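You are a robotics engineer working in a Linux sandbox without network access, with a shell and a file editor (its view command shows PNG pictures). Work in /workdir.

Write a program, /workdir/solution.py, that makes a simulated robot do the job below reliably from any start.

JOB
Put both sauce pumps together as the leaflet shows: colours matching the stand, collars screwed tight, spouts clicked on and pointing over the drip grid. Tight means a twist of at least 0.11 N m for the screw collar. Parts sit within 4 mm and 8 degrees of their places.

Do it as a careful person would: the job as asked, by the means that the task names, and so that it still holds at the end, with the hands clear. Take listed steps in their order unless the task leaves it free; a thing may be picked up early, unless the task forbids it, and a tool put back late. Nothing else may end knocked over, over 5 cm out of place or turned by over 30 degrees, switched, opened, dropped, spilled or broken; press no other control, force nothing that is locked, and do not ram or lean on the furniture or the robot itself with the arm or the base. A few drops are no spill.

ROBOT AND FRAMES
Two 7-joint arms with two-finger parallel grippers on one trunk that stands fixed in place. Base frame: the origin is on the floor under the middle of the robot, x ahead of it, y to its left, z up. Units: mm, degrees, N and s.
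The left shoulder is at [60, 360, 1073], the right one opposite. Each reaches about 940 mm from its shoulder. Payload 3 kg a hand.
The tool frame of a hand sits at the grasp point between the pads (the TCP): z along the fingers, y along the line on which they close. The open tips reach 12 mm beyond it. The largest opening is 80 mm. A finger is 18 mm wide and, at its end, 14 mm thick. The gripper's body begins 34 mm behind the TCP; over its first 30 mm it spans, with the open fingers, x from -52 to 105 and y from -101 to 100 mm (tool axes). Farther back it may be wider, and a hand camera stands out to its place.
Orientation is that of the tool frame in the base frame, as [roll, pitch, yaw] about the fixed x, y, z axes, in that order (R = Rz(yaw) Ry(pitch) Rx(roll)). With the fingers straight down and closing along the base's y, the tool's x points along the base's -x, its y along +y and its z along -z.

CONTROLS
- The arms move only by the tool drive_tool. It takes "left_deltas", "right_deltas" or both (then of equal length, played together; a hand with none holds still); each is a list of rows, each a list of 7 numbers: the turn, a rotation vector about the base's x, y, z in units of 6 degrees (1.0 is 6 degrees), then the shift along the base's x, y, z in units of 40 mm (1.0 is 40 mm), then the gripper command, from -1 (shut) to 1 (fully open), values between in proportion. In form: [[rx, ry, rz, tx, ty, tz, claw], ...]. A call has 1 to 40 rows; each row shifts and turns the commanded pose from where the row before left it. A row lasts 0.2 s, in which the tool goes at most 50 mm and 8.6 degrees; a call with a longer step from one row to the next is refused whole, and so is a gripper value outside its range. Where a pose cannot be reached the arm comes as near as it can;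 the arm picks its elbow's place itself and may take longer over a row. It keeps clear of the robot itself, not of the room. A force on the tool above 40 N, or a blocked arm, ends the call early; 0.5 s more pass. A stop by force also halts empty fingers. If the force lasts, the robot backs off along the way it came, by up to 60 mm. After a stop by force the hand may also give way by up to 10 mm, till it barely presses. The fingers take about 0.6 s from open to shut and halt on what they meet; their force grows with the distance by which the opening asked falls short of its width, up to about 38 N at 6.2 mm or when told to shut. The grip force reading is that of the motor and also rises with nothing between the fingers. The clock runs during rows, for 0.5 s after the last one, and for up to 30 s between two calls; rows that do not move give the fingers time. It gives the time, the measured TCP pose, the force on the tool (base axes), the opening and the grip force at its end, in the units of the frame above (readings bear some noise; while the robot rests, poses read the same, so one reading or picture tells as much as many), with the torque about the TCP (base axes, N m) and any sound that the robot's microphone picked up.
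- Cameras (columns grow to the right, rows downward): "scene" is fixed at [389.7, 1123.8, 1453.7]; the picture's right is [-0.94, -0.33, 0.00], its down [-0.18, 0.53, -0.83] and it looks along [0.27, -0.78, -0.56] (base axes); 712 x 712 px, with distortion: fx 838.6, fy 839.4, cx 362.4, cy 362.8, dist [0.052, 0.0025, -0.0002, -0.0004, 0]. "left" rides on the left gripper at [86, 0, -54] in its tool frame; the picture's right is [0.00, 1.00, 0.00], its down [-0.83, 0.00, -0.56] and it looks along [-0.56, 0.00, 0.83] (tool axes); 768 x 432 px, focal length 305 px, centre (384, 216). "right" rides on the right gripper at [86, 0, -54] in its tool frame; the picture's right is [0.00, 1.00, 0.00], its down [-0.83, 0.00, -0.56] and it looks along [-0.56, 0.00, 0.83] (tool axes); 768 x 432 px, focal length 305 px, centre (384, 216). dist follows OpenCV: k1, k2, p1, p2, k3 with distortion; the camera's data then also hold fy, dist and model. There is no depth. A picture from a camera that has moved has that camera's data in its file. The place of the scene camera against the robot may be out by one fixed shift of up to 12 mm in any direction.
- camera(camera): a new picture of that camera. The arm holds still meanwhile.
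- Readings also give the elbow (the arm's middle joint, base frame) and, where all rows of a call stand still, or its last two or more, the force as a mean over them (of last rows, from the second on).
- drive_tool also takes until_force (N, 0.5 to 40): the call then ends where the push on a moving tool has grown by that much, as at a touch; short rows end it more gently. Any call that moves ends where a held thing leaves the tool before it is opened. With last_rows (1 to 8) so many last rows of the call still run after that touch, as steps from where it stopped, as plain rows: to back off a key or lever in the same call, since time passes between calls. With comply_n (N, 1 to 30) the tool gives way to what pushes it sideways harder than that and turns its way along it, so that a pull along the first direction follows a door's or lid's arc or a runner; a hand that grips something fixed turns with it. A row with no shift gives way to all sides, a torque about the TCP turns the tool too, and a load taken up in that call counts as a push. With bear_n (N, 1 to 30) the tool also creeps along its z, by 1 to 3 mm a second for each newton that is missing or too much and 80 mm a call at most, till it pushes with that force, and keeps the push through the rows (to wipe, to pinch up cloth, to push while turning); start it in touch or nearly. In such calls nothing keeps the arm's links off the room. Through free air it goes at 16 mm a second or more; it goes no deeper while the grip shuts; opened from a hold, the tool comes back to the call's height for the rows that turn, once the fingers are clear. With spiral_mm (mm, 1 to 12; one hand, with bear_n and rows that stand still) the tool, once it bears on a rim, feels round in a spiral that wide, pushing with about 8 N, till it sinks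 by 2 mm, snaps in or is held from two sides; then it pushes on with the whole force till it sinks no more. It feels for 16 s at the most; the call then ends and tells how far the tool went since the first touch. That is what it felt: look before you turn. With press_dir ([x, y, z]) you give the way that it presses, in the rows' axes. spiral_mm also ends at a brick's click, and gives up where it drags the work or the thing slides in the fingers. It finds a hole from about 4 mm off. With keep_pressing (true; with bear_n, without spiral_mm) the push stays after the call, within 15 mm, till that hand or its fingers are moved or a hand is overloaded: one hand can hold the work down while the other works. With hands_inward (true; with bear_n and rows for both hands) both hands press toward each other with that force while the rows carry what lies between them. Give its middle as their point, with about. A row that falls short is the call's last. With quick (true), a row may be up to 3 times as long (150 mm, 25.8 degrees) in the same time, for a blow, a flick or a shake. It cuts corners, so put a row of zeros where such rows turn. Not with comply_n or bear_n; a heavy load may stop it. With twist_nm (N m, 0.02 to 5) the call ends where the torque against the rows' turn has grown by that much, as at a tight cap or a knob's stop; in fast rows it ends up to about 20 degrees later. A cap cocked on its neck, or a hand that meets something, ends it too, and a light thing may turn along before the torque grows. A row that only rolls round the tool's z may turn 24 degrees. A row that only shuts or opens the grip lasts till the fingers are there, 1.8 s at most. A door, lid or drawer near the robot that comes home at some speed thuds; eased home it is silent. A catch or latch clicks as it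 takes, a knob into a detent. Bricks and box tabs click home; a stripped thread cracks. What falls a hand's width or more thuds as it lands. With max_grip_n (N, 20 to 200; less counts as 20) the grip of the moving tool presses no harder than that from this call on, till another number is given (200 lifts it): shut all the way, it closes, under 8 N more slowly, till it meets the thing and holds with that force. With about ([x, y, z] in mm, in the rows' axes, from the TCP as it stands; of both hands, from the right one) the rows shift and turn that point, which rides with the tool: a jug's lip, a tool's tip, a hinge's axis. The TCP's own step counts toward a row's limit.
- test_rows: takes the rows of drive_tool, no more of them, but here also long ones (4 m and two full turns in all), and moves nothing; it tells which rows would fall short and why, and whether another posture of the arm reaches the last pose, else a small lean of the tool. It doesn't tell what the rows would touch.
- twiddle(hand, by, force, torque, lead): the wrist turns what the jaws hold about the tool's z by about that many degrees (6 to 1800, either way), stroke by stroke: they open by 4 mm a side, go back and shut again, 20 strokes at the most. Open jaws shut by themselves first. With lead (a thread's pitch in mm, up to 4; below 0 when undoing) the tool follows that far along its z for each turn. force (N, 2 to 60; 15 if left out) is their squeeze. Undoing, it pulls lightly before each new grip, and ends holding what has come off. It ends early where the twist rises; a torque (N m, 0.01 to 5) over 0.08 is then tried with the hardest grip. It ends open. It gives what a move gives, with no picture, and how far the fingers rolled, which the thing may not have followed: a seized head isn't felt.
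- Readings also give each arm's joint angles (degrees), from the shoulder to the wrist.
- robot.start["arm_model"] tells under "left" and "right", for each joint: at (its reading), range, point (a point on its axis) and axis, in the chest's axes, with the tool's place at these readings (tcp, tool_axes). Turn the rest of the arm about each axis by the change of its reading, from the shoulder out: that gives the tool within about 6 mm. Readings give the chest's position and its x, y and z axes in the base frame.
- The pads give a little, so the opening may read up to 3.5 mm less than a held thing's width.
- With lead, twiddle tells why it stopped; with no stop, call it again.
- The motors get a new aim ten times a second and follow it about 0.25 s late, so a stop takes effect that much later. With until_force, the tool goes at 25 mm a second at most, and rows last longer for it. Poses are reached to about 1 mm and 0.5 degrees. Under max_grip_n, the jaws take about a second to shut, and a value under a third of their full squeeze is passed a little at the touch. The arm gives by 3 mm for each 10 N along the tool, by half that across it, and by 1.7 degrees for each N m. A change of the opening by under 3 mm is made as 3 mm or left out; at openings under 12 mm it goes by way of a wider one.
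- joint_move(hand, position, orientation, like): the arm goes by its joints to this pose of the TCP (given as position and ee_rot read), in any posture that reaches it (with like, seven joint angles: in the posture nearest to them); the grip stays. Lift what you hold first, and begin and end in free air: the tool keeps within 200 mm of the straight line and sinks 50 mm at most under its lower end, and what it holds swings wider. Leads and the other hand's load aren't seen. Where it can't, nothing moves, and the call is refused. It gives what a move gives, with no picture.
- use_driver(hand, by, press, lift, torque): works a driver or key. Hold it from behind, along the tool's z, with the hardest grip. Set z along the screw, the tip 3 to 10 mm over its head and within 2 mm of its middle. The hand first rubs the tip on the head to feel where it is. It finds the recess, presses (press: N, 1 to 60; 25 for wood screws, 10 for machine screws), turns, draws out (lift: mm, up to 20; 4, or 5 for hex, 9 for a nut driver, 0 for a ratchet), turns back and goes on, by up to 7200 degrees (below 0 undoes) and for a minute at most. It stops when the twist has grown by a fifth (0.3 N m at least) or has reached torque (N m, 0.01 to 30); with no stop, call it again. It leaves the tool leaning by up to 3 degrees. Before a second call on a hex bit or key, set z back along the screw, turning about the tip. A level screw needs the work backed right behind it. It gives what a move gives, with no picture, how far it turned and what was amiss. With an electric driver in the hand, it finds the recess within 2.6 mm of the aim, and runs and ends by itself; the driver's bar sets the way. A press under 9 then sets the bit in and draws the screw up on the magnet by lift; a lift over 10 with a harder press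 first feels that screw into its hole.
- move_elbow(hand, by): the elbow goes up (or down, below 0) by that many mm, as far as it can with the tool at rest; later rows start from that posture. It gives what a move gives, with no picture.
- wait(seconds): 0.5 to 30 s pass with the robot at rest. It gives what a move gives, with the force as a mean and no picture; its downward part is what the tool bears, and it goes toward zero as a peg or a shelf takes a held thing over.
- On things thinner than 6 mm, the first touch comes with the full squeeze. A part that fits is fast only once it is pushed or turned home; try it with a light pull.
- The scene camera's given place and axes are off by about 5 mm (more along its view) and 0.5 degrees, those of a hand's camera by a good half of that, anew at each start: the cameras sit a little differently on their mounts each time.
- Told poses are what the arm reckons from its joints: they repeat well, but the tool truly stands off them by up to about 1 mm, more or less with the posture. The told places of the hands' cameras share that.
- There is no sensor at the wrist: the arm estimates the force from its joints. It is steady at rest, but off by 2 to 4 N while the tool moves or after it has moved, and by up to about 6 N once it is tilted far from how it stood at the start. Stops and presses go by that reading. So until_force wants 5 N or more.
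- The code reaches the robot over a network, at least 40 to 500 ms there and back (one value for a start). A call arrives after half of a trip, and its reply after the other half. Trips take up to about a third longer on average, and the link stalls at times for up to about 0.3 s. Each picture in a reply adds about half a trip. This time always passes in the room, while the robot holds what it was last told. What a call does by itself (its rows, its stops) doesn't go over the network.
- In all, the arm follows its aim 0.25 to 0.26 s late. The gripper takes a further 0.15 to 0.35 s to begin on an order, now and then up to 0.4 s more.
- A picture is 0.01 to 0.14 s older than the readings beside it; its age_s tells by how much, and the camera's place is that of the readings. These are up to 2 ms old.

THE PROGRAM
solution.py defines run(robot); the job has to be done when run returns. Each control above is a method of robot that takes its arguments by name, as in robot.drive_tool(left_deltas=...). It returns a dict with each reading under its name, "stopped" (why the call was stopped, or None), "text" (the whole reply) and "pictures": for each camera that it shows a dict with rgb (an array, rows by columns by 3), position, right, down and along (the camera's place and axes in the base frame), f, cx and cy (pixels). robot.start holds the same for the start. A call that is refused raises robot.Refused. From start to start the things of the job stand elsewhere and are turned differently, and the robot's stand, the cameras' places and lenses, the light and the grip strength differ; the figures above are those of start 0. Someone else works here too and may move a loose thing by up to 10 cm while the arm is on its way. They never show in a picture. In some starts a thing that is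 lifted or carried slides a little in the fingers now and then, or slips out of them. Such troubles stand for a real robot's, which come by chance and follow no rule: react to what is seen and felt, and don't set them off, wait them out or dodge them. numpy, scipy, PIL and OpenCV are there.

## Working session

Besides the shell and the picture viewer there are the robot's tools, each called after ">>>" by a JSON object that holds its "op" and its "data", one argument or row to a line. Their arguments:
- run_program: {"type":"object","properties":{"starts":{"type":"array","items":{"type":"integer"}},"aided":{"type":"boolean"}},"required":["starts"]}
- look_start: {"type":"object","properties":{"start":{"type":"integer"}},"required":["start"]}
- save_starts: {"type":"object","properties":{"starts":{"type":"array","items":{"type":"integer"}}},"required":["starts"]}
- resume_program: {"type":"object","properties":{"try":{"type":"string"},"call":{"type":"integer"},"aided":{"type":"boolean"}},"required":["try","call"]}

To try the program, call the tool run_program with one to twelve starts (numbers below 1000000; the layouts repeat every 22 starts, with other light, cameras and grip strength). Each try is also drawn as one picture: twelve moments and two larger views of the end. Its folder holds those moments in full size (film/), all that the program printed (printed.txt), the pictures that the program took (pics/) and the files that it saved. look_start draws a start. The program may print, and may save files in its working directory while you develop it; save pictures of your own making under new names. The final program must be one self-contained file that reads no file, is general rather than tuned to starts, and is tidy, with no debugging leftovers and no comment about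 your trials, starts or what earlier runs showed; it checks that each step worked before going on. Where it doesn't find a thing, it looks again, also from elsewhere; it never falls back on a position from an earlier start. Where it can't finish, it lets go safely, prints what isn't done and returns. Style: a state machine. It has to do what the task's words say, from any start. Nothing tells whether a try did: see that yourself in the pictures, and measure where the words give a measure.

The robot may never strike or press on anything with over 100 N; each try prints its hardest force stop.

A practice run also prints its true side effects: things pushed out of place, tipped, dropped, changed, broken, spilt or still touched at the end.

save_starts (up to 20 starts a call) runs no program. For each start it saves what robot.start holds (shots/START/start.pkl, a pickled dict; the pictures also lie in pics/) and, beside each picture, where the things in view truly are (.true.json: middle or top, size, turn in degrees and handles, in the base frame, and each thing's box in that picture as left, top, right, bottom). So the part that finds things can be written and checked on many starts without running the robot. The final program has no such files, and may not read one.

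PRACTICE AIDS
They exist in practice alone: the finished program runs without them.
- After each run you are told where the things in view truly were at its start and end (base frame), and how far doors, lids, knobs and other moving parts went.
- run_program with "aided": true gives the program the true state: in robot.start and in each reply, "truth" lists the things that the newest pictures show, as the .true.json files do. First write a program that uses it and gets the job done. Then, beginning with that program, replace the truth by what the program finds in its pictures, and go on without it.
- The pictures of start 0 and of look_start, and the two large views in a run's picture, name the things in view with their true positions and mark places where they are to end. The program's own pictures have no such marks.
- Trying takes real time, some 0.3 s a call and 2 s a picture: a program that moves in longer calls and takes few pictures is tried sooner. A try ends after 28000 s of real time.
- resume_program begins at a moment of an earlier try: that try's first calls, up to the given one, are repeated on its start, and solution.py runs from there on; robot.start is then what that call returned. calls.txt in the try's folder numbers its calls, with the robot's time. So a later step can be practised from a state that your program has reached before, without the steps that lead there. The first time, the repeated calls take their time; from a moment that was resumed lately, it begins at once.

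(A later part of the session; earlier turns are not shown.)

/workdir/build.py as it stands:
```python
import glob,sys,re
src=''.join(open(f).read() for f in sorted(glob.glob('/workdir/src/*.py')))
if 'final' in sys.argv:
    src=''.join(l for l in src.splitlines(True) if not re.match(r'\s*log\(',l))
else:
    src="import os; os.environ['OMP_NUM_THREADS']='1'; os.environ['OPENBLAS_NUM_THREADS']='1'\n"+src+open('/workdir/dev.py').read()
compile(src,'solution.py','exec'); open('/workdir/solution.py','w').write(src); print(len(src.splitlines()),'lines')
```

>>> {"op": "run_program", "data": {
  "starts": [275,276,277,278,279,283,284,285,286,287,288,289]
}}

```text
start 275: the program ran to its end; ended at 1135 s after 586 calls; force stops 0; side effects: none; picture: runs/034_start275/film.png
truly, at the start (base frame, mm): pump stand middle [753.0, 199.0, 765.0], turned -162.0 degrees; sesame oil jar middle [855.0, 674.0, 793.0], turned 44.0 degrees; pump barrel middle [881.0, 377.0, 793.0], turned 121.0 degrees; valve ball middle [754.0, 336.0, 747.0], turned 51.0 degrees; pump spring middle [632.0, 507.0, 765.0], turned -15.0 degrees; pump plunger middle [622.0, 461.0, 779.0], turned -169.0 degrees; soy sauce jar middle [826.0, -95.0, 793.0], turned 125.0 degrees; pump barrel middle [818.0, -268.0, 793.0], turned -17.0 degrees; valve ball middle [624.0, 33.0, 755.0], turned -41.0 degrees; pump spring middle [770.0, -15.0, 765.0], turned -26.0 degrees; pump plunger middle [746.0, 92.0, 747.0], turned -69.0 degrees; screw collar middle [719.0, 563.0, 757.0], turned 95.0 degrees; sesame oil spout middle [599.0, 610.0, 753.0], turned 68.0 degrees; screw collar middle [624.0, -39.0, 757.0], turned 81.0 degrees; soy sauce spout middle [687.0, -217.0, 759.0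], turned 74.0 degrees; pump rack middle [758.0, -95.0, 782.0], turned -90.0 degrees
truly, at the end (base frame, mm): pump stand middle [753.0, 199.0, 765.0], turned -162.0 degrees; sesame oil jar middle [804.0, 195.0, 793.0], turned 18.0 degrees; pump barrel middle [804.0, 195.0, 813.0], turned 18.0 degrees; pump plunger middle [803.0, 196.0, 876.0], turned 95.0 degrees; soy sauce jar middle [715.0, 165.0, 793.0], turned -164.0 degrees; pump barrel middle [715.0, 165.0, 813.0], turned 18.0 degrees; pump plunger middle [714.0, 166.0, 876.0], turned -83.0 degrees; screw collar middle [804.0, 195.0, 861.0], turned 157.0 degrees; sesame oil spout middle [795.0, 222.0, 908.0], turned -163.0 degrees; screw collar middle [715.0, 165.0, 861.0], turned -80.0 degrees; soy sauce spout middle [704.0, 192.0, 908.0], turned -162.0 degrees
Setback: the left arm was stopped on its way
Setback: the soy sauce spout slipped out of the fingers
Both pumps are put together.

start 276: the program ran to its end; ended at 1141 s after 593 calls; force stops 0; side effects: none; picture: runs/034_start276/film.png
truly, at the start (base frame, mm): pump stand middle [669.0, 202.0, 765.0], turned -108.0 degrees; sesame oil jar middle [846.0, 640.0, 793.0], turned 158.0 degrees; pump barrel middle [829.0, 349.0, 793.0], turned 97.0 degrees; valve ball middle [783.0, 414.0, 755.0], turned 140.0 degrees; pump spring middle [718.0, 509.0, 765.0], turned 104.0 degrees; pump plunger middle [619.0, 645.0, 779.0], turned -116.0 degrees; soy sauce jar middle [812.0, -271.0, 790.0], turned 147.0 degrees; pump barrel middle [805.0, -158.0, 767.0], turned -175.0 degrees; valve ball middle [743.0, 45.0, 755.0], turned 140.0 degrees; pump spring middle [613.0, -79.0, 765.0], turned 136.0 degrees; pump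 plunger middle [665.0, -159.0, 779.0], turned 50.0 degrees; screw collar middle [641.0, 600.0, 757.0], turned -1.0 degrees; sesame oil spout middle [737.0, 633.0, 759.0], turned 121.0 degrees; screw collar middle [649.0, -11.0, 757.0], turned 148.0 degrees; soy sauce spout middle [599.0, -190.0, 753.0], turned 102.0 degrees; pump rack middle [748.0, -97.0, 782.0], turned -87.0 degrees
truly, at the end (base frame, mm): pump stand middle [669.0, 202.0, 765.0], turned -108.0 degrees; sesame oil jar middle [702.0, 239.0, 793.0], turned -110.0 degrees; pump barrel middle [701.0, 240.0, 813.0], turned -109.0 degrees; pump plunger middle [701.0, 241.0, 876.0], turned -152.0 degrees; soy sauce jar middle [673.0, 152.0, 793.0], turned -111.0 degrees; pump barrel middle [672.0, 152.0, 813.0], turned 70.0 degrees; pump plunger middle [671.0, 152.0, 876.0], turned -36.0 degrees; screw collar middle [701.0, 240.0, 861.0], turned 46.0 degrees; sesame oil spout middle [676.0, 252.0, 908.0], turned -109.0 degrees; screw collar middle [672.0, 152.0, 861.0], turned -169.0 degrees; soy sauce spout middle [645.0, 160.0, 908.0], turned -110.0 degrees
Setback: the left arm was stopped on its way
Setback: the sesame oil spout slipped out of the fingers
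Both pumps are put together.

start 277: the program ran to its end; ended at 980 s after 581 calls; force stops 0; side effects: pump plunger oil on the floor; picture: runs/034_start277/film.png
truly, at the start (base frame, mm): pump stand middle [747.0, 220.0, 765.0], turned -179.0 degrees; sesame oil jar middle [929.0, 626.0, 793.0], turned 110.0 degrees; pump barrel middle [841.0, 375.0, 767.0], turned -7.0 degrees; valve ball middle [663.0, 490.0, 755.0], turned -141.0 degrees; pump spring middle [657.0, 443.0, 765.0], turned 112.0 degrees; pump plunger middle [585.0, 368.0, 771.0], turned 148.0 degrees; soy sauce jar middle [855.0, -242.0, 793.0], turned -132.0 degrees; pump barrel middle [869.0, -120.0, 767.0], turned 161.0 degrees; valve ball middle [760.0, -240.0, 755.0], turned -162.0 degrees; pump spring middle [726.0, -179.0, 765.0], turned 16.0 degrees; pump plunger middle [726.0, -21.0, 779.0], turned -100.0 degrees; screw collar middle [731.0, 648.0, 757.0], turned -103.0 degrees; sesame oil spout middle [643.0, 633.0, 759.0], turned -92.0 degrees; screw collar middle [667.0, 29.0, 757.0], turned 26.0 degrees; soy sauce spout middle [616.0, -220.0, 753.0], turned 45.0 degrees; pump rack middle [778.0, -112.0, 782.0], turned -90.0 degrees
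truly, at the end (base frame, mm): pump stand middle [747.0, 220.0, 765.0], turned -179.0 degrees; sesame oil jar middle [793.0, 203.0, 793.0], turned 1.0 degrees; pump barrel middle [701.0, 200.0, 813.0], turned 1.0 degrees; pump plunger middle [494.0, 191.0, 7.0], turned -176.0 degrees; soy sauce jar middle [702.0, 200.0, 793.0], turned -179.0 degrees; pump barrel middle [792.0, 203.0, 813.0], turned 1.0 degrees; pump spring middle [701.0, 200.0, 828.0], turned 37.0 degrees; pump plunger middle [791.0, 202.0, 876.0], turned 173.0 degrees; screw collar middle [731.0, 648.0, 757.0], turned -103.0 degrees; sesame oil spout middle [643.0, 633.0, 759.0], turned -92.0 degrees; screw collar middle [667.0, 29.0, 757.0], turned 26.0 degrees; soy sauce spout middle [616.0, -220.0, 753.0], turned 45.0 degrees
Setback: the left arm was stopped on its way
Setback: the plunger slipped out of the fingers
Setback: no plunger is to be found on the table; one may sit on the pump
Setback: the plunger is not clearly seen in its place
Setback: the plunger is not clearly seen in its place
Setback: the plunger is not in its place
Setback: no plunger is to be found on the table; one may sit on the pump
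Setback: the plunger is not clearly seen in its place
Setback: the plunger is not clearly seen in its place
Setback: the plunger is not in its place
Setback: no plunger is to be found on the table; one may sit on the pump
Setback: the plunger is not clearly seen in its place
Setback: the plunger is not clearly seen in its place
Not done: plunger (soy sauce pump), collar (sesame oil pump), collar (soy sauce pump), sesame oil spout (sesame oil pump), soy sauce spout (soy sauce pump)

start 278: the program ran to its end; ended at 986 s after 525 calls; force stops 0; side effects: none; picture: runs/034_start278/film.png
truly, at the start (base frame, mm): pump stand middle [681.0, 203.0, 765.0], turned -74.0 degrees; sesame oil jar middle [937.0, 340.0, 785.0], turned -52.0 degrees; pump barrel middle [831.0, 675.0, 793.0], turned 117.0 degrees; valve ball middle [630.0, 599.0, 755.0], turned -55.0 degrees; pump spring middle [699.0, 550.0, 765.0], turned 144.0 degrees; pump plunger middle [681.0, 442.0, 779.0], turned -110.0 degrees; soy sauce jar middle [822.0, -287.0, 785.0], turned -93.0 degrees; pump barrel middle [817.0, 17.0, 767.0], turned 159.0 degrees; valve ball middle [666.0, -64.0, 755.0], turned 53.0 degrees; pump spring middle [719.0, -62.0, 765.0], turned 136.0 degrees; pump plunger middle [641.0, -209.0, 779.0], turned -173.0 degrees; screw collar middle [769.0, 366.0, 757.0], turned 3.0 degrees; sesame oil spout middle [613.0, 511.0, 759.0], turned 0.0 degrees; screw collar middle [583.0, -203.0, 755.0], turned -100.0 degrees; soy sauce spout middle [723.0, -235.0, 759.0], turned 78.0 degrees; pump rack middle [758.0, 515.0, 782.0], turned -90.0 degrees
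truly, at the end (base frame, mm): pump stand middle [681.0, 203.0, 765.0], turned -74.0 degrees; sesame oil jar middle [688.0, 253.0, 793.0], turned 104.0 degrees; pump barrel middle [687.0, 253.0, 813.0], turned -76.0 degrees; pump plunger middle [686.0, 253.0, 876.0], turned 21.0 degrees; soy sauce jar middle [713.0, 165.0, 793.0], turned -76.0 degrees; pump barrel middle [713.0, 165.0, 813.0], turned 105.0 degrees; pump plunger middle [712.0, 164.0, 876.0], turned 120.0 degrees; screw collar middle [713.0, 165.0, 861.0], turned 59.0 degrees; sesame oil spout middle [659.0, 247.0, 908.0], turned -75.0 degrees; screw collar middle [687.0, 253.0, 861.0], turned -100.0 degrees; soy sauce spout middle [686.0, 156.0, 908.0], turned -76.0 degrees
Both pumps are put together.

start 279: the program ran to its end; ended at 1318 s after 617 calls; force stops 0; side effects: none; picture: runs/034_start279/film.png
truly, at the start (base frame, mm): pump stand middle [712.0, 214.0, 765.0], turned 12.0 degrees; sesame oil jar middle [863.0, 568.0, 793.0], turned -92.0 degrees; pump barrel middle [826.0, 418.0, 767.0], turned -60.0 degrees; valve ball middle [776.0, 568.0, 755.0], turned -151.0 degrees; pump spring middle [741.0, 608.0, 765.0], turned 44.0 degrees; pump plunger middle [717.0, 527.0, 779.0], turned -4.0 degrees; soy sauce jar middle [843.0, -100.0, 793.0], turned -78.0 degrees; pump barrel middle [873.0, 11.0, 767.0], turned 138.0 degrees; valve ball middle [610.0, -111.0, 755.0], turned -79.0 degrees; pump spring middle [794.0, -183.0, 765.0], turned 94.0 degrees; pump plunger middle [586.0, 15.0, 771.0], turned -120.0 degrees; screw collar middle [755.0, 669.0, 755.0], turned 145.0 degrees; sesame oil spout middle [634.0, 684.0, 750.0], turned 164.0 degrees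; screw collar middle [667.0, -158.0, 757.0], turned 133.0 degrees; soy sauce spout middle [708.0, -244.0, 759.0], turned 34.0 degrees; pump rack middle [775.0, -94.0, 782.0], turned -91.0 degrees
truly, at the end (base frame, mm): pump stand middle [712.0, 214.0, 765.0], turned 12.0 degrees; sesame oil jar middle [662.0, 224.0, 793.0], turned 12.0 degrees; pump barrel middle [752.0, 243.0, 813.0], turned 11.0 degrees; pump plunger middle [662.0, 223.0, 876.0], turned -163.0 degrees; soy sauce jar middle [752.0, 244.0, 793.0], turned 11.0 degrees; pump barrel middle [661.0, 224.0, 813.0], turned -168.0 degrees; pump plunger middle [752.0, 242.0, 876.0], turned 20.0 degrees; screw collar middle [661.0, 224.0, 861.0], turned -132.0 degrees; sesame oil spout middle [669.0, 196.0, 908.0], turned 11.0 degrees; screw collar middle [752.0, 243.0, 861.0], turned 74.0 degrees; soy sauce spout middle [756.0, 214.0, 908.0], turned 12.0 degrees
Setback: the left arm was stopped on its way
Setback: the soy sauce spout slipped out of the fingers
Both pumps are put together.

start 283: the program ran to its end; ended at 1018 s after 523 calls; force stops 0; side effects: none; picture: runs/034_start283/film.png
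truly, at the start (base frame, mm): pump stand middle [705.0, 218.0, 765.0], turned 115.0 degrees; sesame oil jar middle [842.0, 543.0, 793.0], turned 38.0 degrees; pump barrel middle [834.0, 686.0, 793.0], turned 33.0 degrees; valve ball middle [761.0, 647.0, 755.0], turned 35.0 degrees; pump spring middle [768.0, 476.0, 765.0], turned 21.0 degrees; pump plunger middle [612.0, 437.0, 779.0], turned -46.0 degrees; soy sauce jar middle [834.0, -273.0, 790.0], turned 56.0 degrees; pump barrel middle [817.0, -19.0, 767.0], turned -130.0 degrees; valve ball middle [610.0, -45.0, 755.0], turned 109.0 degrees; pump spring middle [645.0, 72.0, 748.0], turned -3.0 degrees; pump plunger middle [625.0, -135.0, 779.0], turned 5.0 degrees; screw collar middle [671.0, 476.0, 757.0], turned -88.0 degrees; sesame oil spout middle [674.0, 661.0, 759.0], turned 135.0 degrees; screw collar middle [680.0, -90.0, 757.0], turned -144.0 degrees; soy sauce spout middle [673.0, -231.0, 759.0], turned 5.0 degrees; pump rack middle [752.0, -96.0, 782.0], turned -91.0 degrees
truly, at the end (base frame, mm): pump stand middle [705.0, 218.0, 765.0], turned 115.0 degrees; sesame oil jar middle [706.0, 167.0, 793.0], turned -66.0 degrees; pump barrel middle [706.0, 167.0, 813.0], turned 115.0 degrees; pump plunger middle [707.0, 168.0, 876.0], turned 83.0 degrees; soy sauce jar middle [667.0, 251.0, 793.0], turned 113.0 degrees; pump barrel middle [667.0, 251.0, 813.0], turned -66.0 degrees; screw collar middle [706.0, 167.0, 861.0], turned 4.0 degrees; sesame oil spout middle [733.0, 180.0, 907.0], turned 114.0 degrees; screw collar middle [667.0, 251.0, 861.0], turned 46.0 degrees; soy sauce spout middle [693.0, 261.0, 908.0], turned 115.0 degrees
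Both pumps are put together.

start 284: the program ran to its end; ended at 1214 s after 578 calls; force stops 0; side effects: none; picture: runs/034_start284/film.png
truly, at the start (base frame, mm): pump stand middle [763.0, 206.0, 765.0], turned 14.0 degrees; sesame oil jar middle [917.0, 615.0, 793.0], turned -106.0 degrees; pump barrel middle [833.0, 372.0, 793.0], turned -83.0 degrees; valve ball middle [672.0, 673.0, 755.0], turned 147.0 degrees; pump spring middle [604.0, 516.0, 765.0], turned 71.0 degrees; pump plunger middle [670.0, 422.0, 779.0], turned -42.0 degrees; soy sauce jar middle [814.0, -168.0, 793.0], turned 145.0 degrees; pump barrel middle [886.0, 5.0, 766.0], turned 132.0 degrees; valve ball middle [645.0, -67.0, 755.0], turned -62.0 degrees; pump spring middle [597.0, -227.0, 765.0], turned -71.0 degrees; pump plunger middle [773.0, -74.0, 779.0], turned 137.0 degrees; screw collar middle [600.0, 394.0, 755.0], turned 161.0 degrees; sesame oil spout middle [786.0, 502.0, 759.0], turned 147.0 degrees; screw collar middle [662.0, -16.0, 757.0], turned -139.0 degrees; soy sauce spout middle [693.0, -232.0, 759.0], turned 83.0 degrees; pump rack middle [742.0, -109.0, 782.0], turned -87.0 degrees
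truly, at the end (base frame, mm): pump stand middle [763.0, 206.0, 765.0], turned 14.0 degrees; sesame oil jar middle [713.0, 213.0, 793.0], turned 12.0 degrees; pump barrel middle [713.0, 213.0, 813.0], turned -168.0 degrees; pump plunger middle [713.0, 212.0, 876.0], turned -6.0 degrees; soy sauce jar middle [802.0, 237.0, 793.0], turned 13.0 degrees; pump barrel middle [802.0, 237.0, 813.0], turned 14.0 degrees; pump plunger middle [802.0, 236.0, 876.0], turned 169.0 degrees; screw collar middle [802.0, 237.0, 861.0], turned -178.0 degrees; sesame oil spout middle [719.0, 185.0, 907.0], turned 15.0 degrees; screw collar middle [713.0, 213.0, 861.0], turned 114.0 degrees; soy sauce spout middle [808.0, 209.0, 908.0], turned 14.0 degrees
Both pumps are put together.

start 285: the program ran to its end; ended at 1236 s after 575 calls; force stops 0; side effects: none; picture: runs/034_start285/film.png
truly, at the start (base frame, mm): pump stand middle [812.0, 205.0, 765.0], turned 95.0 degrees; sesame oil jar middle [811.0, 511.0, 793.0], turned -59.0 degrees; pump barrel middle [931.0, 384.0, 793.0], turned -175.0 degrees; valve ball middle [721.0, 562.0, 755.0], turned -49.0 degrees; pump spring middle [716.0, 637.0, 765.0], turned 55.0 degrees; pump plunger middle [695.0, 511.0, 779.0], turned 85.0 degrees; soy sauce jar middle [911.0, -274.0, 789.0], turned 166.0 degrees; pump barrel middle [866.0, -75.0, 770.0], turned -29.0 degrees; valve ball middle [702.0, 35.0, 755.0], turned -57.0 degrees; pump spring middle [656.0, -237.0, 765.0], turned 175.0 degrees; pump plunger middle [691.0, -211.0, 779.0], turned 98.0 degrees; screw collar middle [599.0, 451.0, 757.0], turned 25.0 degrees; sesame oil spout middle [690.0, 382.0, 759.0], turned -10.0 degrees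; screw collar middle [641.0, -26.0, 757.0], turned 30.0 degrees; soy sauce spout middle [695.0, -93.0, 759.0], turned -93.0 degrees
truly, at the end (base frame, mm): pump stand middle [812.0, 205.0, 765.0], turned 95.0 degrees; sesame oil jar middle [796.0, 158.0, 793.0], turned -86.0 degrees; pump barrel middle [795.0, 158.0, 813.0], turned 94.0 degrees; pump plunger middle [796.0, 159.0, 876.0], turned 83.0 degrees; soy sauce jar middle [789.0, 249.0, 793.0], turned 94.0 degrees; pump barrel middle [789.0, 249.0, 813.0], turned -85.0 degrees; pump plunger middle [790.0, 248.0, 876.0], turned 132.0 degrees; screw collar middle [795.0, 158.0, 861.0], turned -65.0 degrees; sesame oil spout middle [823.0, 162.0, 908.0], turned 93.0 degrees; screw collar middle [789.0, 249.0, 861.0], turned -83.0 degrees; soy sauce spout middle [818.0, 250.0, 908.0], turned 96.0 degrees
Both pumps are put together.

start 286: the program ran to its end; ended at 1060 s after 533 calls; force stops 0; side effects: none; picture: runs/034_start286/film.png
truly, at the start (base frame, mm): pump stand middle [677.0, 211.0, 765.0], turned 101.0 degrees; sesame oil jar middle [821.0, 635.0, 793.0], turned 16.0 degrees; pump barrel middle [946.0, 378.0, 793.0], turned -170.0 degrees; valve ball middle [736.0, 669.0, 755.0], turned -139.0 degrees; pump spring middle [613.0, 457.0, 765.0], turned -151.0 degrees; pump plunger middle [691.0, 356.0, 771.0], turned 12.0 degrees; soy sauce jar middle [805.0, -214.0, 793.0], turned 118.0 degrees; pump barrel middle [834.0, 16.0, 767.0], turned -149.0 degrees; valve ball middle [686.0, -29.0, 755.0], turned -99.0 degrees; pump spring middle [693.0, -74.0, 765.0], turned -87.0 degrees; pump plunger middle [715.0, -145.0, 779.0], turned -141.0 degrees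; screw collar middle [669.0, 421.0, 757.0], turned 70.0 degrees; sesame oil spout middle [725.0, 564.0, 759.0], turned -44.0 degrees; screw collar middle [690.0, 34.0, 757.0], turned -37.0 degrees; soy sauce spout middle [673.0, -241.0, 759.0], turned 4.0 degrees; pump rack middle [764.0, 530.0, 782.0], turned -91.0 degrees
truly, at the end (base frame, mm): pump stand middle [677.0, 211.0, 765.0], turned 101.0 degrees; sesame oil jar middle [665.0, 162.0, 793.0], turned 99.0 degrees; pump barrel middle [649.0, 253.0, 813.0], turned 98.0 degrees; pump plunger middle [666.0, 161.0, 876.0], turned 106.0 degrees; soy sauce jar middle [649.0, 253.0, 793.0], turned 98.0 degrees; pump barrel middle [665.0, 162.0, 813.0], turned 100.0 degrees; pump plunger middle [650.0, 252.0, 876.0], turned -170.0 degrees; screw collar middle [665.0, 162.0, 861.0], turned 76.0 degrees; sesame oil spout middle [693.0, 165.0, 908.0], turned 100.0 degrees; screw collar middle [649.0, 253.0, 861.0], turned -26.0 degrees; soy sauce spout middle [677.0, 255.0, 908.0], turned 98.0 degrees
Both pumps are put together.

start 287: the program ran to its end; ended at 1080 s after 549 calls; force stops 0; side effects: none; picture: runs/034_start287/film.png
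truly, at the start (base frame, mm): pump stand middle [716.0, 214.0, 765.0], turned -90.0 degrees; sesame oil jar middle [900.0, 660.0, 793.0], turned 94.0 degrees; pump barrel middle [863.0, 377.0, 793.0], turned 128.0 degrees; valve ball middle [666.0, 671.0, 755.0], turned -73.0 degrees; pump spring middle [794.0, 415.0, 765.0], turned -51.0 degrees; pump plunger middle [731.0, 576.0, 779.0], turned 178.0 degrees; soy sauce jar middle [842.0, -123.0, 793.0], turned -34.0 degrees; pump barrel middle [944.0, -195.0, 793.0], turned -23.0 degrees; valve ball middle [725.0, -92.0, 755.0], turned 27.0 degrees; pump spring middle [782.0, -209.0, 765.0], turned 114.0 degrees; pump plunger middle [775.0, -136.0, 779.0], turned 180.0 degrees; screw collar middle [653.0, 546.0, 757.0], turned 177.0 degrees; sesame oil spout middle [718.0, 384.0, 756.0], turned -112.0 degrees; screw collar middle [611.0, -31.0, 757.0], turned 54.0 degrees; soy sauce spout middle [764.0, -40.0, 759.0], turned 80.0 degrees
truly, at the end (base frame, mm): pump stand middle [716.0, 214.0, 765.0], turned -90.0 degrees; sesame oil jar middle [735.0, 260.0, 793.0], turned 89.0 degrees; pump barrel middle [735.0, 260.0, 813.0], turned -90.0 degrees; pump plunger middle [734.0, 261.0, 876.0], turned 174.0 degrees; soy sauce jar middle [736.0, 168.0, 793.0], turned -92.0 degrees; pump barrel middle [736.0, 168.0, 813.0], turned 88.0 degrees; pump plunger middle [735.0, 169.0, 876.0], turned 101.0 degrees; screw collar middle [736.0, 168.0, 861.0], turned 22.0 degrees; sesame oil spout middle [707.0, 261.0, 908.0], turned -87.0 degrees; screw collar middle [735.0, 260.0, 861.0], turned 145.0 degrees; soy sauce spout middle [707.0, 168.0, 907.0], turned -89.0 degrees
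Both pumps are put together.

start 288: the program ran to its end; ended at 1184 s after 561 calls; force stops 0; side effects: none; picture: runs/034_start288/film.png
truly, at the start (base frame, mm): pump stand middle [685.0, 230.0, 765.0], turned 104.0 degrees; sesame oil jar middle [906.0, 657.0, 793.0], turned -145.0 degrees; pump barrel middle [896.0, 360.0, 793.0], turned -104.0 degrees; valve ball middle [790.0, 444.0, 755.0], turned -21.0 degrees; pump spring middle [699.0, 493.0, 765.0], turned -11.0 degrees; pump plunger middle [725.0, 404.0, 779.0], turned 149.0 degrees; soy sauce jar middle [847.0, -235.0, 793.0], turned 28.0 degrees; pump barrel middle [847.0, 49.0, 766.0], turned -22.0 degrees; valve ball middle [771.0, -54.0, 755.0], turned 73.0 degrees; pump spring middle [776.0, -143.0, 765.0], turned 132.0 degrees; pump plunger middle [725.0, -25.0, 779.0], turned 127.0 degrees; screw collar middle [629.0, 449.0, 757.0], turned -46.0 degrees; sesame oil spout middle [829.0, 515.0, 759.0], turned 36.0 degrees; screw collar middle [669.0, 3.0, 757.0], turned 147.0 degrees; soy sauce spout middle [642.0, -231.0, 753.0], turned -164.0 degrees; pump rack middle [752.0, -103.0, 782.0], turned -93.0 degrees
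truly, at the end (base frame, mm): pump stand middle [685.0, 230.0, 765.0], turned 104.0 degrees; sesame oil jar middle [676.0, 181.0, 793.0], turned -79.0 degrees; pump barrel middle [675.0, 181.0, 813.0], turned 102.0 degrees; pump plunger middle [676.0, 180.0, 876.0], turned -12.0 degrees; soy sauce jar middle [654.0, 271.0, 793.0], turned 103.0 degrees; pump barrel middle [653.0, 271.0, 813.0], turned -77.0 degrees; pump plunger middle [654.0, 272.0, 876.0], turned -126.0 degrees; screw collar middle [675.0, 181.0, 861.0], turned -103.0 degrees; sesame oil spout middle [704.0, 185.0, 908.0], turned 101.0 degrees; screw collar middle [653.0, 271.0, 861.0], turned -39.0 degrees; soy sauce spout middle [681.0, 280.0, 907.0], turned 106.0 degrees
Both pumps are put together.

start 289: the program ran to its end; ended at 1051 s after 570 calls; force stops 0; side effects: none; picture: runs/034_start289/film.png
truly, at the start (base frame, mm): pump stand middle [760.0, 269.0, 765.0], turned 170.0 degrees; sesame oil jar middle [847.0, 660.0, 793.0], turned -122.0 degrees; pump barrel middle [822.0, 419.0, 767.0], turned -2.0 degrees; valve ball middle [707.0, 459.0, 755.0], turned 74.0 degrees; pump spring middle [584.0, 437.0, 757.0], turned 11.0 degrees; pump plunger middle [677.0, 406.0, 779.0], turned 81.0 degrees; soy sauce jar middle [920.0, -168.0, 792.0], turned 41.0 degrees; pump barrel middle [826.0, 98.0, 767.0], turned 164.0 degrees; valve ball middle [596.0, -52.0, 755.0], turned -180.0 degrees; pump spring middle [756.0, 28.0, 765.0], turned -116.0 degrees; pump plunger middle [761.0, 111.0, 779.0], turned 109.0 degrees; screw collar middle [615.0, 592.0, 757.0], turned -51.0 degrees; sesame oil spout middle [679.0, 561.0, 759.0], turned 163.0 degrees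; screw collar middle [649.0, 26.0, 757.0], turned 74.0 degrees; soy sauce spout middle [684.0, -159.0, 759.0], turned -107.0 degrees
truly, at the end (base frame, mm): pump stand middle [760.0, 269.0, 765.0], turned 170.0 degrees; sesame oil jar middle [801.0, 241.0, 793.0], turned 170.0 degrees; pump barrel middle [801.0, 241.0, 813.0], turned -9.0 degrees; pump plunger middle [802.0, 242.0, 876.0], turned 172.0 degrees; soy sauce jar middle [711.0, 257.0, 793.0], turned 168.0 degrees; pump barrel middle [711.0, 257.0, 813.0], turned -11.0 degrees; pump plunger middle [711.0, 259.0, 876.0], turned 92.0 degrees; screw collar middle [801.0, 241.0, 861.0], turned 142.0 degrees; sesame oil spout middle [808.0, 268.0, 908.0], turned 170.0 degrees; screw collar middle [711.0, 257.0, 861.0], turned 62.0 degrees; soy sauce spout middle [717.0, 286.0, 907.0], turned 168.0 degrees
Both pumps are put together.
```

```bash
cd /workdir; n=$(grep -n "slipped out" runs/034_start277/log.txt | head -1 | cut -d: -f1); sed -n "$((n-22)),$((n+8))p" runs/034_start277/log.txt | cut -c1-260; for s in 275 276 279; do echo == $s; n=$(grep -n "slipped out" runs/034_start$s/log.txt | head -1 | cut -d: -f1); sed -n "$((n-22)),$((n+14))p" runs/034_start$s/log.txt | grep -E "plan|travel|found|SETBACK|closed" | cut -c1-230; done
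```

```text
558 #320 STATE inspect_bore spring
563 #321   travel right [ 429.7 -650.2 1030.1] 865.00 [-29.3 -10.6  -8.6 136.9  -1.8  53.5  -6.7] 2.31 None
566 #322   travel left [701.  130.3 915.3] 865.00 [ 22.3  36.    0.8  89.1 -16.3  61.8 -58.5] 1.16 None
566 #323 track [747.8 220.4 740.7] -178.99 541 0.77
566 #323 bore spring 1.30 <91>
566 #323 STATE advance spring
566 #323 STATE choose plunger
566 #323 plan plunger@[585.3 367.9 771.8] T0.0 left 0.00 [ 0.  0. 52.] 0.00 0.00 False 24.70 None
566 #323 STATE pick plunger
570 #324   travel left [585.1 368.  917.7] 865.00 [  3.5   9.2  -4.4 132.    0.9  38.7  64.7] 3.58 None
570 #325    -> plunger@[585.2 367.6 771.8] T0.0 0.84 1.00 <92>
573 #327    -> plunger@[585.2 367.6 771.8] T0.0 0.80 1.00 <93>
575 #328   approach [-0.4 -0.5  0.4] [1.  0.2 0.2] None
577 #329   approach [0.1 0.6 0.1] [ 0.3 -0.5  0.1] None
578 #330   approach [ 0.1 -0.5 -0. ] [-0.2 -0.6 -0.2] None
580 #331 closed 10.00 9.70
580 #332 load plunger@[585.7 367.2 771.6] T0.1 10.00 <94>
583 #334 STATE fit_part plunger
586 #335    >> heard: thud
586 #335   travel left [676.4 322.1 938.3] 865.00 [  4.1  20.6  -0.7 111.2   0.1  48.6  16.9] 99.90 stopped (left hand): the held thing left the tool; the commanded pose is now the measured one
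586 #335 SETBACK the left arm was stopped on its way
586 #335 STATE recover plunger
586 #336 SETBACK the plunger slipped out of the fingers
586 #336 STATE recover plunger
586 #336 STATE choose plunger
586 #336 STATE search plunger
588 #337    >> heard: thud, thud
588 #337   travel left [511.1 347.6 932.4] 865.00 [  3.3  -3.5  -1.8 145.9   0.2  37.4  16.5] 4.56 None
593 #340   travel left [585.4 324.2 943.3] 865.00 [  3.6   6.7  -1.9 130.8  15.3  43.4  80.7] 2.73 None
597 #342   travel left [546.5 434.4 932.6] 865.00 [-28.6   2.9  19.9 138.   -1.5  39.3 -67.5] 8.94 None
600 #344   travel left [639.5 422.5 932.2] 865.00 [  -1.5   16.    -4.9  119.4    2.1   44.7 -142.8] 2.12 None
== 275
1027 #516   travel left [ 798.2  205.1 1005.4] 865.00 [  9.7  42.8   3.5  64.7  -2.7  72.5 -62.1] 2.91 None
1031 #519   travel left [ 791.4  196.6 1005.4] 865.00 [12.2 41.3  0.6 67.2 -0.5 71.3 12.8] 0.82 None
1031 #520 plan soy sauce spout@[ 686.2 -218.2  759. ] T0.0 left 0.29 [ 0.   0.  16.7] 20.00 20.00 False 43.00 None
1040 #521   travel left [ 660.3 -211.1  881.4] 865.00 [  41.1   55.7    3.5   67.    -2.6   37.4 -181.7] 3.01 None
1048 #528 closed 27.00 28
1053 #532   travel left [ 698.5 -104.9  907.1] 865.00 [  38.9   45.7   -2.4   80.3  -12.4   36.5 -143.5] 72.50 stopped (left hand): the held thing left the tool; the commanded pose is now the measured one
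1053 #532 SETBACK the left arm was stopped on its way
1054 #533 SETBACK the soy sauce spout slipped out of the fingers
1058 #534   travel left [ 429.7  650.3 1030.1] 865.00 [-30.2 -10.4  -7.9 136.7  -1.4  53.7  -6.8] 1.56 None
1060 #535   travel right [ 632.6 -271.   934.3] 865.00 [  2.3  15.4   6.7 120.   -2.4  44.9 -34.3] 2.56 None
1065 #538   travel right [ 620.7 -178.2  933.9] 865.00 [ 14.6  16.8   3.5 117.8  -1.6  45.5  49. ] 0.16 None
1070 #540   travel right [ 723.9 -282.9  934.6] 865.00 [   9.9   29.1   -3.8   98.4    2.2   52.8 -114.5] 0.58 None
1073 #542   travel right [ 759.7 -196.9  933.7] 865.00 [  13.5   38.2   -0.5   83.3    0.3   58.7 -182. ] 2.31 None
1073 #543 found soy sauce spout@[ 722.7 -104.9  760.5] T1.5 0.91 0.39
1073 #543 plan soy sauce spout@[ 722.7 -104.9  760.5] T1.5 left 0.10 [ 0.   0.  15.8] 10.00 11.04 False 43.00 None
1080 #544   travel right [ 430.2 -650.5 1029.7] 865.00 [-30.9 -10.3  -7.1 136.6  -1.6  53.8  -6.7] 0.76 None
1084 #545   travel left [ 698.6 -116.7  881.4] 865.00 [  36.8   54.2    1.8   65.6  -10.6   52.  -142.3] 1.85 None
== 276
895 #443 plan sesame oil spout@[736.9 634.9 759. ] T0.0 left 0.00 [ 0.   0.  14.4] 0.00 0.00 False 43.00 None
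902 #444   travel left [714.1 621.4 879.6] 865.00 [ -22.9   39.8    1.4   89.1   -1.2   51.2 -170.3] 1.94 None
910 #451 closed 27.60 28
916 #455   travel left [731.7 356.2 944.1] 865.00 [ -2.9  28.9   3.6  97.2  -1.8  53.9 -59.7] 52.70 stopped (left hand): the held thing left the tool; the commanded pose is now the measured one
916 #455 SETBACK the left arm was stopped on its way
917 #456 SETBACK the sesame oil spout slipped out of the fingers
919 #457   travel left [698.2 699.9 932.6] 865.00 [-29.5  39.2   2.   81.7  -1.5  59.3 -87.4] 0.47 None
924 #460   travel left [663.5 612.6 932.7] 865.00 [-22.3  26.9  -0.4 102.1   0.1  51.2  -7.6] 2.47 None
928 #462   travel left [767.9 663.  943.3] 865.00 [ -24.    42.7    2.    76.5   -6.3   51.8 -154.2] 2.40 None
935 #464   travel left [737.7 555.7 932.8] 865.00 [-14.4  35.6  -2.1  87.8   1.6  56.5  72.8] 0.20 None
936 #466   travel left [698.6 304.2 933.7] 865.00 [  1.9  24.6   3.4 105.8  -2.2  49.4  81.5] 0.50 None
939 #468   travel left [642.3 379.3 933.1] 865.00 [  1.2  15.8  -3.2 119.5   1.   44.7  -2.6] 0.83 None
942 #470   travel left [698.5 453.8 932.9] 865.00 [-11.2  25.4   3.1 104.6  -1.7  50.  -82.2] 2.13 None
945 #472   travel left [785.3 417.8 932.6] 865.00 [  -4.8   40.1    0.3   80.1   -0.3   60.  -154.5] 1.35 None
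945 #473 found sesame oil spout@[776.1 291.4 749.7] T90.4 0.83 0.41
945 #473 plan sesame oil spout@[776.1 291.4 749.7] T90.4 left 12.34 [8.9 1.4 0. ] 135.00 44.60 False 43.00 [ 643.4 -109.2  762. ]
== 279
1183 #540 plan soy sauce spout@[ 708. -245.  759.] T0.0 left 0.81 [ 0.   0.  17.2] 30.00 30.00 False 43.00 None
1193 #541   travel left [ 692.9 -223.2  881.9] 865.00 [  40.    60.2    4.1   63.1   -8.3   27.1 -173. ] 3.53 None
1203 #548 closed 26.50 28
1211 #552   travel left [ 744.3 -107.1  902.2] 865.00 [  31.    52.2    4.2   71.8    1.1   32.4 -108.3] 201.30 stopped (left hand): the held thing left the tool; the commanded pose is now the measured one
1211 #552 SETBACK the left arm was stopped on its way
1212 #553 SETBACK the soy sauce spout slipped out of the fingers
1215 #554   travel left [ 429.6  649.6 1030.6] 865.00 [-30.5 -10.7  -7.3 136.9  -1.8  53.6  -6.7] 1.11 None
1217 #555   travel right [ 653.5 -295.9  933.4] 865.00 [  6.7  18.   -0.6 115.9  -0.1  46.3 -39. ] 0.55 None
1222 #558   travel right [ 642.3 -205.6  934. ] 865.00 [ 15.   18.7  -0.1 114.8  -0.1  46.6  45. ] 0.48 None
1228 #560   travel right [ 745.7 -309.4  933.6] 865.00 [   0.8   32.4    4.1   93.2   -2.9   54.5 -114.1] 1.98 None
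1231 #562   travel right [ 781.6 -223.4  934.2] 865.00 [   6.7   41.5    5.5   77.7   -4.4   61.  -181.9] 2.00 None
1231 #563 found soy sauce spout@[ 782.7 -149.3  759. ] T0.0 0.86 0.50
1231 #563 plan soy sauce spout@[ 782.7 -149.3  759. ] T0.0 left 1.43 [ 0.   0.  17.1] 45.00 45.00 False 43.00 None
1238 #564   travel right [ 430.1 -650.2 1029.9] 865.00 [-30.2 -10.5  -7.8 136.9  -1.6  53.3  -6.8] 1.46 None
1244 #565   travel left [ 757.6 -142.8  882.1] 865.00 [  22.6   60.7   16.8   72.9  -16.6    4.3 -183.3] 4.65 None
```

```bash
cd /workdir && python build.py final && awk 'length>120' solution.py; python tmp/unused.py; grep -n -E "log\(|open\(|import |truth|pickle|DEV|start [0-9]|run [0-9]" solution.py; echo ---; grep -n "#" solution.py | grep -v -- "# ----" ; echo ---; sed -n '/^def pinches/,/^def grips/p;/^def rough_grips/,/^def plan_transfer/p' solution.py; python -m pyflakes solution.py 2>&1 | head
```

```text
2236 lines
unused local edges {'step'}
unused local limbs {'eye', 'step'}
undefined set()
2:import collections
3:import contextlib
4:import itertools
6:import cv2
7:import numpy as np
8:from scipy import ndimage
9:from scipy.spatial.transform import Rotation
359:    return np.log(r / g), np.log(g / b), g
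1463:            return np.exp(2 * np.log(tones.mean(1)).mean())
---
16:# Poses and convex solids
233:# The things' shapes (mm; the origin is at the foot, z runs up the axis)
277:# The arms' kinematics
350:# Pictures, and fitting the things' outlines to them
575:# Finding things by their colours
905:# The gripper's bulk, and how each kind of part is held, rested and fitted
1065:# Planning grips, stopovers and viewpoints
1307:# What the robot knows of the table
1356:            closing = np.trunc(closing / np.abs(closing).max())  # the pads turn a jar flush with them
1684:# One arm with its gripper and camera
1815:# The job, as a state machine: each state is a method that returns the next
---
def pinches(shape, rotation):
    """Where a tool, turned so in the shape's frame, can squeeze it without wedging it out: places, widths, costs."""
    cell = 3
    steps = np.arange(-shape.radius - 2 * cell, shape.radius + 2 * cell, cell)
    starts = shape.middle + grid(steps, [0], steps) @ rotation.T
    enter, leave = np.stack([solid.chords(starts, rotation[:, 1]) for solid in shape.solids], 1)
    sides = np.where(enter < leave, [-enter, leave], -1000).max(1).reshape(2, len(steps), -1)
    pads = np.maximum.accumulate(ndimage.maximum_filter(sides, (1, 7, 9)), 2)
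    widths = pads.sum(0)
    wedges, hollows = np.hypot(*np.gradient(widths, cell)), widths - sides.sum(0)
    good = (sides.sum(0) > 0) & (widths < WIDE_OPEN - 3) & (wedges < 0.5) & (hollows < 20)
    places = starts[good.ravel()] + np.outer(pads[1][good] - pads[0][good], rotation[:, 1]) / 2
    return places, widths[good], (wedges + hollows / 5 + np.maximum(widths - 70, 0) / 3)[good]


def grips(width, spins, tilts, spot, slack, cost=0.0, rolls=(0,)):
def rough_grips(part, surroundings):
    """The easiest ways to take a part as it lies, even askew. They serve only to bring it to a stopover."""
    shape, pose, found = part.shape, part.pose, []
    shoulder = pose.local(SHOULDERS[nearest_hand(part.middle)])
    for yaw, roll, tilt in grid(range(0, 360, 10), range(-24, 25, 12), (-20, -10, 0, 15, 30, 45, 55, 65)):
        rotation = turn(Z, yaw) @ turn(X, roll) @ turn(Y, tilt) @ DOWN
        places, widths, costs = pinches(shape, pose.R.T @ rotation)
        costs += 1 + np.linalg.norm(places - part.kind.look.bulk, axis=1) / 30
        lifts, cramped = surroundings.lift(pose(places), rotation[None], opening_for(widths), ROUGH_SLACK)
        for pull in (0, 0.3):
            order = np.argsort(costs + CRAMPED_COST * cramped + pull * np.linalg.norm(places - shoulder, axis=1))
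            ways = (Grip(Pose(places[i], pose.R.T @ rotation), widths[i], ROUGH_SLACK + 1, costs[i], True)
                    for i in order if lifts[i] <= ROUGH_SLACK)
            found += itertools.islice((way for way in ways if clear_of(shape, way)), 1)
    if not found:
        return []
    holds = Holds(part.kind, found, pose, surroundings, symmetric=False)
    costs = holds.best.min(0) + [way.cost for way in found]
    return [found[i] for i in np.argsort(costs)[:60] if np.isfinite(costs[i])]


def plan_transfer(part, ways, now, goal, later, table, shunned, fitting):
python3.13: No module named pyflakes
```

```bash
cd /workdir && cat src/e_views.py
```

```text
# --------------------------------------------------------------------------
# Pictures, and fitting the things' outlines to them
# --------------------------------------------------------------------------

UNKNOWN, WOOD, TEAL, ORANGE, GREEN, DARK, GREY, LIGHT = range(8)
WOOD_COLOUR, TEAL_COLOUR = np.array([(150, 94, 48), (85, 102, 97)])


def hues(pixels):
    r, g, b = np.moveaxis(pixels + np.float32(4), -1, 0)
    return np.log(r / g), np.log(g / b), g


def classify(rgb):
    """Names each pixel's colour, after balancing the picture on the table and the mats."""
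    smooth = cv2.GaussianBlur(rgb.astype(np.float32), (0, 0), 0.8)
    sample = smooth[::4, ::4].reshape(-1, 3)
    red, yellow, level = hues(sample)
    wood = (np.abs(red - 0.47) < 0.12) & (np.abs(yellow - 0.63) < 0.15) & (level > 60)
    teal = (np.abs(red + 0.17) < 0.1) & (np.abs(yellow - 0.05) < 0.1) & (level > 60)
    gains = np.vstack([WOOD_COLOUR / sample[wood], TEAL_COLOUR / sample[teal], np.ones((100, 3))])
    red, yellow, level = hues(smooth * np.median(gains, 0).astype(np.float32))
    return np.select([(yellow > 0.9) & (red > 0.3) & (level > 22),
                      (red < 0.1) & (yellow - red > 0.5) & (yellow > 0.25) & (level > 25),
                      (red < -0.1) & (level > 75) | (red < -0.15) & (level > 20),
                      level < 42, (red > 0.37) & (yellow > 0.42), level > 122],
                     [ORANGE, GREEN, TEAL, DARK, WOOD, LIGHT], GREY).astype(np.uint8)


def finger_corners(gap):
    """The corners of the convex pieces of both fingers, in the tool's frame."""
    pieces = ([(9.5, 0, 9.5), (9.5, 10, 9.5), (9.5, 0, -9), (11, 16, -9)],
              [(9.5, 5, -8), (11, 16, -8), (12, 12, -36), (12, 30, -26), (12, 30, -36)])
    return [np.array([(front * x, side * (gap / 2 + y), z) for x, y, z in piece for front in (1, -1)])
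            for piece in pieces for side in (1, -1)]


class Correction:
    """An error of a camera's told pose, in the camera's own frame."""

    def __init__(self, spread):
        self.pose = Pose()
        self.spread = np.array(spread, float)


class View:
    def __init__(self, picture, mount, camera_in_tool, gap):
        self.told = camera_pose(picture)
        self.tool = self.told @ camera_in_tool.inverse()
        self.mount, self.gap = mount, gap
        self.drift = Correction([0.5, 0.5, 0.5, 0.05, 0.05, 0.05])
        self.focus = picture["f"]
        self.centre = np.array([picture["cx"], picture["cy"]]) - 0.5
        self.tones = (1000 * cv2.GaussianBlur(np.sqrt(picture["rgb"] + np.float32(4)), (0, 0), 0.7)).astype(np.uint16)
        self.colours = classify(picture["rgb"])
        self.mask_fingers(5)

    @property
    def camera(self):
        return self.told @ self.mount.pose @ self.drift.pose

    def mask_fingers(self, margin):
        self.blind = self.silhouette([self.tool(piece) for piece in finger_corners(self.gap)], margin)
        self.blind[:4] = self.blind[-4:] = self.blind[:, :4] = self.blind[:, -4:] = True

    def pixels(self, local):
        return self.centre + self.focus * local[..., :2] / np.maximum(local[..., 2:], 1)

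    def projection(self):
        lens = np.array([(self.focus, 0, self.centre[0]), (0, self.focus, self.centre[1]), (0, 0, 1)])
        back = self.camera.inverse()
        return lens @ np.column_stack([back.R, back.p])

    def project(self, points):
        matrix = self.projection().astype(np.float32)
        scaled = points @ matrix[:, :3].T + matrix[:, 3]
        return scaled[..., :2] / np.maximum(scaled[..., 2:], 1e-3)

    @staticmethod
    def read(image, pixels):
        column, row = (np.clip(pixels[..., i] + 0.5, 0, image.shape[1 - i] - 1).astype(np.int32) for i in (0, 1))
        return image[row, column]

    def silhouette(self, pieces, margin=0):
        """The pixels covered by convex pieces, each given by its corners."""
        mask = np.zeros(self.colours.shape, np.uint8)
        camera = self.camera
        for piece in pieces:
            local = camera.local(piece)
            front, back = local[local[:, 2] >= 10], local[local[:, 2] < 10, None]
            cuts = front + (back - front) * (front[:, 2:] - 10) / (front[:, 2:] - back[..., 2:])
            if len(front):
                corners = self.pixels(np.vstack([front, cuts.reshape(-1, 3)]))
                cv2.fillConvexPoly(mask, cv2.convexHull(np.rint(4 * corners).astype(np.int32)), 1, shift=2)
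        disc = cv2.getStructuringElement(cv2.MORPH_ELLIPSE, (2 * abs(margin) + 1,) * 2)
        return (cv2.dilate if margin >= 0 else cv2.erode)(mask, disc) > 0

    def visible(self, points, others):
        camera = self.camera
        local = camera.local(points)
        seen = (local[:, 2] > 25) & ~self.read(self.blind, self.pixels(local))
        for other in others:
            if seen.any():
                seen[seen] = ~other.shape.hides(other.pose.local(camera.p), other.pose.local(points[seen]), -0.7)
        return seen

    def share_seen(self, thing, others):
        return self.visible(thing.pose(thing.shape.outline(thing.pose.local(self.camera.p))[:, :3]), others).mean()

    def find_edges(self, pixels, normals, width):
        """How far along each normal the likeliest edge lies, and its strength."""
        steps = np.arange(-width - 1, width + 1.01, 0.5)
        across_edge = pixels[:, None] + steps[:, None] * normals[:, None]
        along_edge = normals[:, None, ::-1] * (1, -1)
        profiles = sum(cv2.remap(self.tones, (across_edge + k * along_edge).astype(np.float32), None,
                                 cv2.INTER_CUBIC, borderMode=cv2.BORDER_REPLICATE) / 3000.0 for k in (-1.5, 0, 1.5))
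        slope = np.linalg.norm(profiles[:, 2:] - profiles[:, :-2], axis=2)
        before, here, after = slope[:, :-2], slope[:, 1:-1], slope[:, 2:]
        steps = steps[2:-2]
        merit = ((here >= before) & (here > after)) * np.minimum(here, 1) * np.exp(-0.5 * (steps / (0.6 * width)) ** 2)
        best = np.arange(len(pixels)), merit.argmax(1)
        curvature = np.minimum(before[best] - 2 * here[best] + after[best], -1e-6)
        offsets = steps[best[1]] + np.clip(0.25 * (before[best] - after[best]) / curvature, -0.5, 0.5)
        return offsets, here[best] * (merit[best] > 0)

    def match(self, thing, others, width):
        """The thing's visible outline: points, their gradients, pixel offsets to the edges found, weights."""
        camera = self.camera
        middle = camera.local(thing.middle)
        if np.linalg.norm(middle) > 520 + thing.shape.radius / 2 or middle[2] < -thing.shape.radius:
            return None
        samples = thing.shape.outline(thing.pose.local(camera.p))
        points = thing.pose(samples[:, :3])
        seen = self.visible(points, [other for other in others if other is not thing])
        if seen.sum() < 6:
            return None
        local = camera.local(points[seen])
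        pixels = self.pixels(local)
        tangents = unit(self.pixels(local + 0.1 * samples[seen, 3:] @ thing.pose.R.T @ camera.R) - pixels)
        normals = tangents[:, ::-1] * (-1, 1)
        offsets, strengths = self.find_edges(pixels, normals, width)
        depth = local[:, 2:]
        gradients = self.focus / depth * np.hstack([normals, -(normals * local[:, :2]).sum(1, keepdims=True) / depth])
        return local, gradients, offsets, np.clip((strengths - 0.1) / 0.4, 0, 1)


def camera_pose(picture):
    axes = np.stack([picture[name] for name in ("right", "down", "along")], 1)
    return Pose(picture["position"], Rotation.from_matrix(axes).as_matrix())


def nudge(step):
    """The pose of a shift (mm) and a rotation vector (degrees)."""
    return Pose(step[:3], Rotation.from_rotvec(step[3:], degrees=True).as_matrix())


class Freedom:
    """Things that may move as one in a fit, with the spreads of their shift and turn in the given frame."""

    def __init__(self, things, spread, frame=None):
        self.things = things
        self.spread = np.array(spread, float)
        self.frame = frame or Pose(things[0].middle)

    def move(self, step):
        motion = self.frame @ nudge(step) @ self.frame.inverse()
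        for thing in self.things:
            thing.pose = motion @ thing.pose


def fit(freedoms, views, others, widths=(5, 3, 2), corrections=()):
    """Moves the things, and corrects the cameras, till the outlines lie on the pictures' edges."""
    unknowns = list(freedoms) + list(corrections)
    columns = {unknown: np.arange(6) + 6 * i for i, unknown in enumerate(unknowns)}
    stiffness = np.concatenate([unknown.spread for unknown in unknowns]) ** -2.0
    total = np.zeros(len(stiffness))
    for width in widths:
        blocks = []
        for view, freedom in itertools.product(views, freedoms):
            camera = freedom.frame.inverse() @ view.camera
            for found in filter(None, (view.match(thing, others, width) for thing in freedom.things)):
                local, gradients, offsets, weights = found
                pull = gradients @ camera.R.T
                rows = [pull, np.radians(np.cross(camera(local), pull))]
                used = [columns[freedom]]
                for correction in (c for c in (view.mount, view.drift) if c in columns):
                    rows += [-gradients, -np.radians(np.cross(local, gradients))]
                    used.append(columns[correction])
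                blocks.append((np.hstack(rows), np.concatenate(used), offsets, weights))
        step = np.zeros(len(stiffness))
        for softness in np.geomspace(width, max(width / 4, 0.5), 4):
            system, right = np.diag(stiffness), -stiffness * total
            for rows, used, offsets, weights in blocks:
                trust = 0.5 * weights / (1 + ((offsets - rows @ step[used]) / softness) ** 2)
                system[np.ix_(used, used)] += rows.T * trust @ rows
                right[used] += rows.T @ (trust * offsets)
            step = np.linalg.solve(system, right)
        total += step
        for freedom in freedoms:
            freedom.move(step[columns[freedom]])
        for correction in corrections:
            correction.pose = correction.pose @ nudge(step[columns[correction]])


def edge_support(thing, views, others, blur=1):
    """The share of the thing's visible outline that lies on an edge."""
    hits = edge_hits([thing], views, others, blur)
    return float(hits.sum() / (len(hits) + 8))


def edge_hits(things, views, others, blur=1):
    """For each visible sample of the things' outlines, how well it lies on an edge."""
    found = filter(None, (view.match(thing, others, 1 + 2 * blur) for view in views for thing in things))
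    return np.concatenate([[]] + [weights * np.exp(-0.5 * (offsets / blur) ** 2) for _, _, offsets, weights in found])


def best_fit(shape, poses, spread, pivot, views, others):
    """The best supported thing after fitting the likeliest of many poses; pivot lies in the shape's frame."""
    trials = sorted((Thing(shape, pose) for pose in poses), key=lambda each: edge_support(each, views, others, 2))
    for trial in trials[-4:]:
        fit([Freedom([trial], spread, trial.pose @ pivot)], views, others, (5, 4, 3, 2, 2))
        trial.support = edge_support(trial, views, others)
    return max(trials[-4:], key=Thing.merit)
```

```bash
cd /workdir && cp solution.py tmp/final_035.py && cp -r src tmp/src_035 && md5sum solution.py
```

```text
5f940aa3233a0569f7bca9358f0a2c1c  solution.py
```

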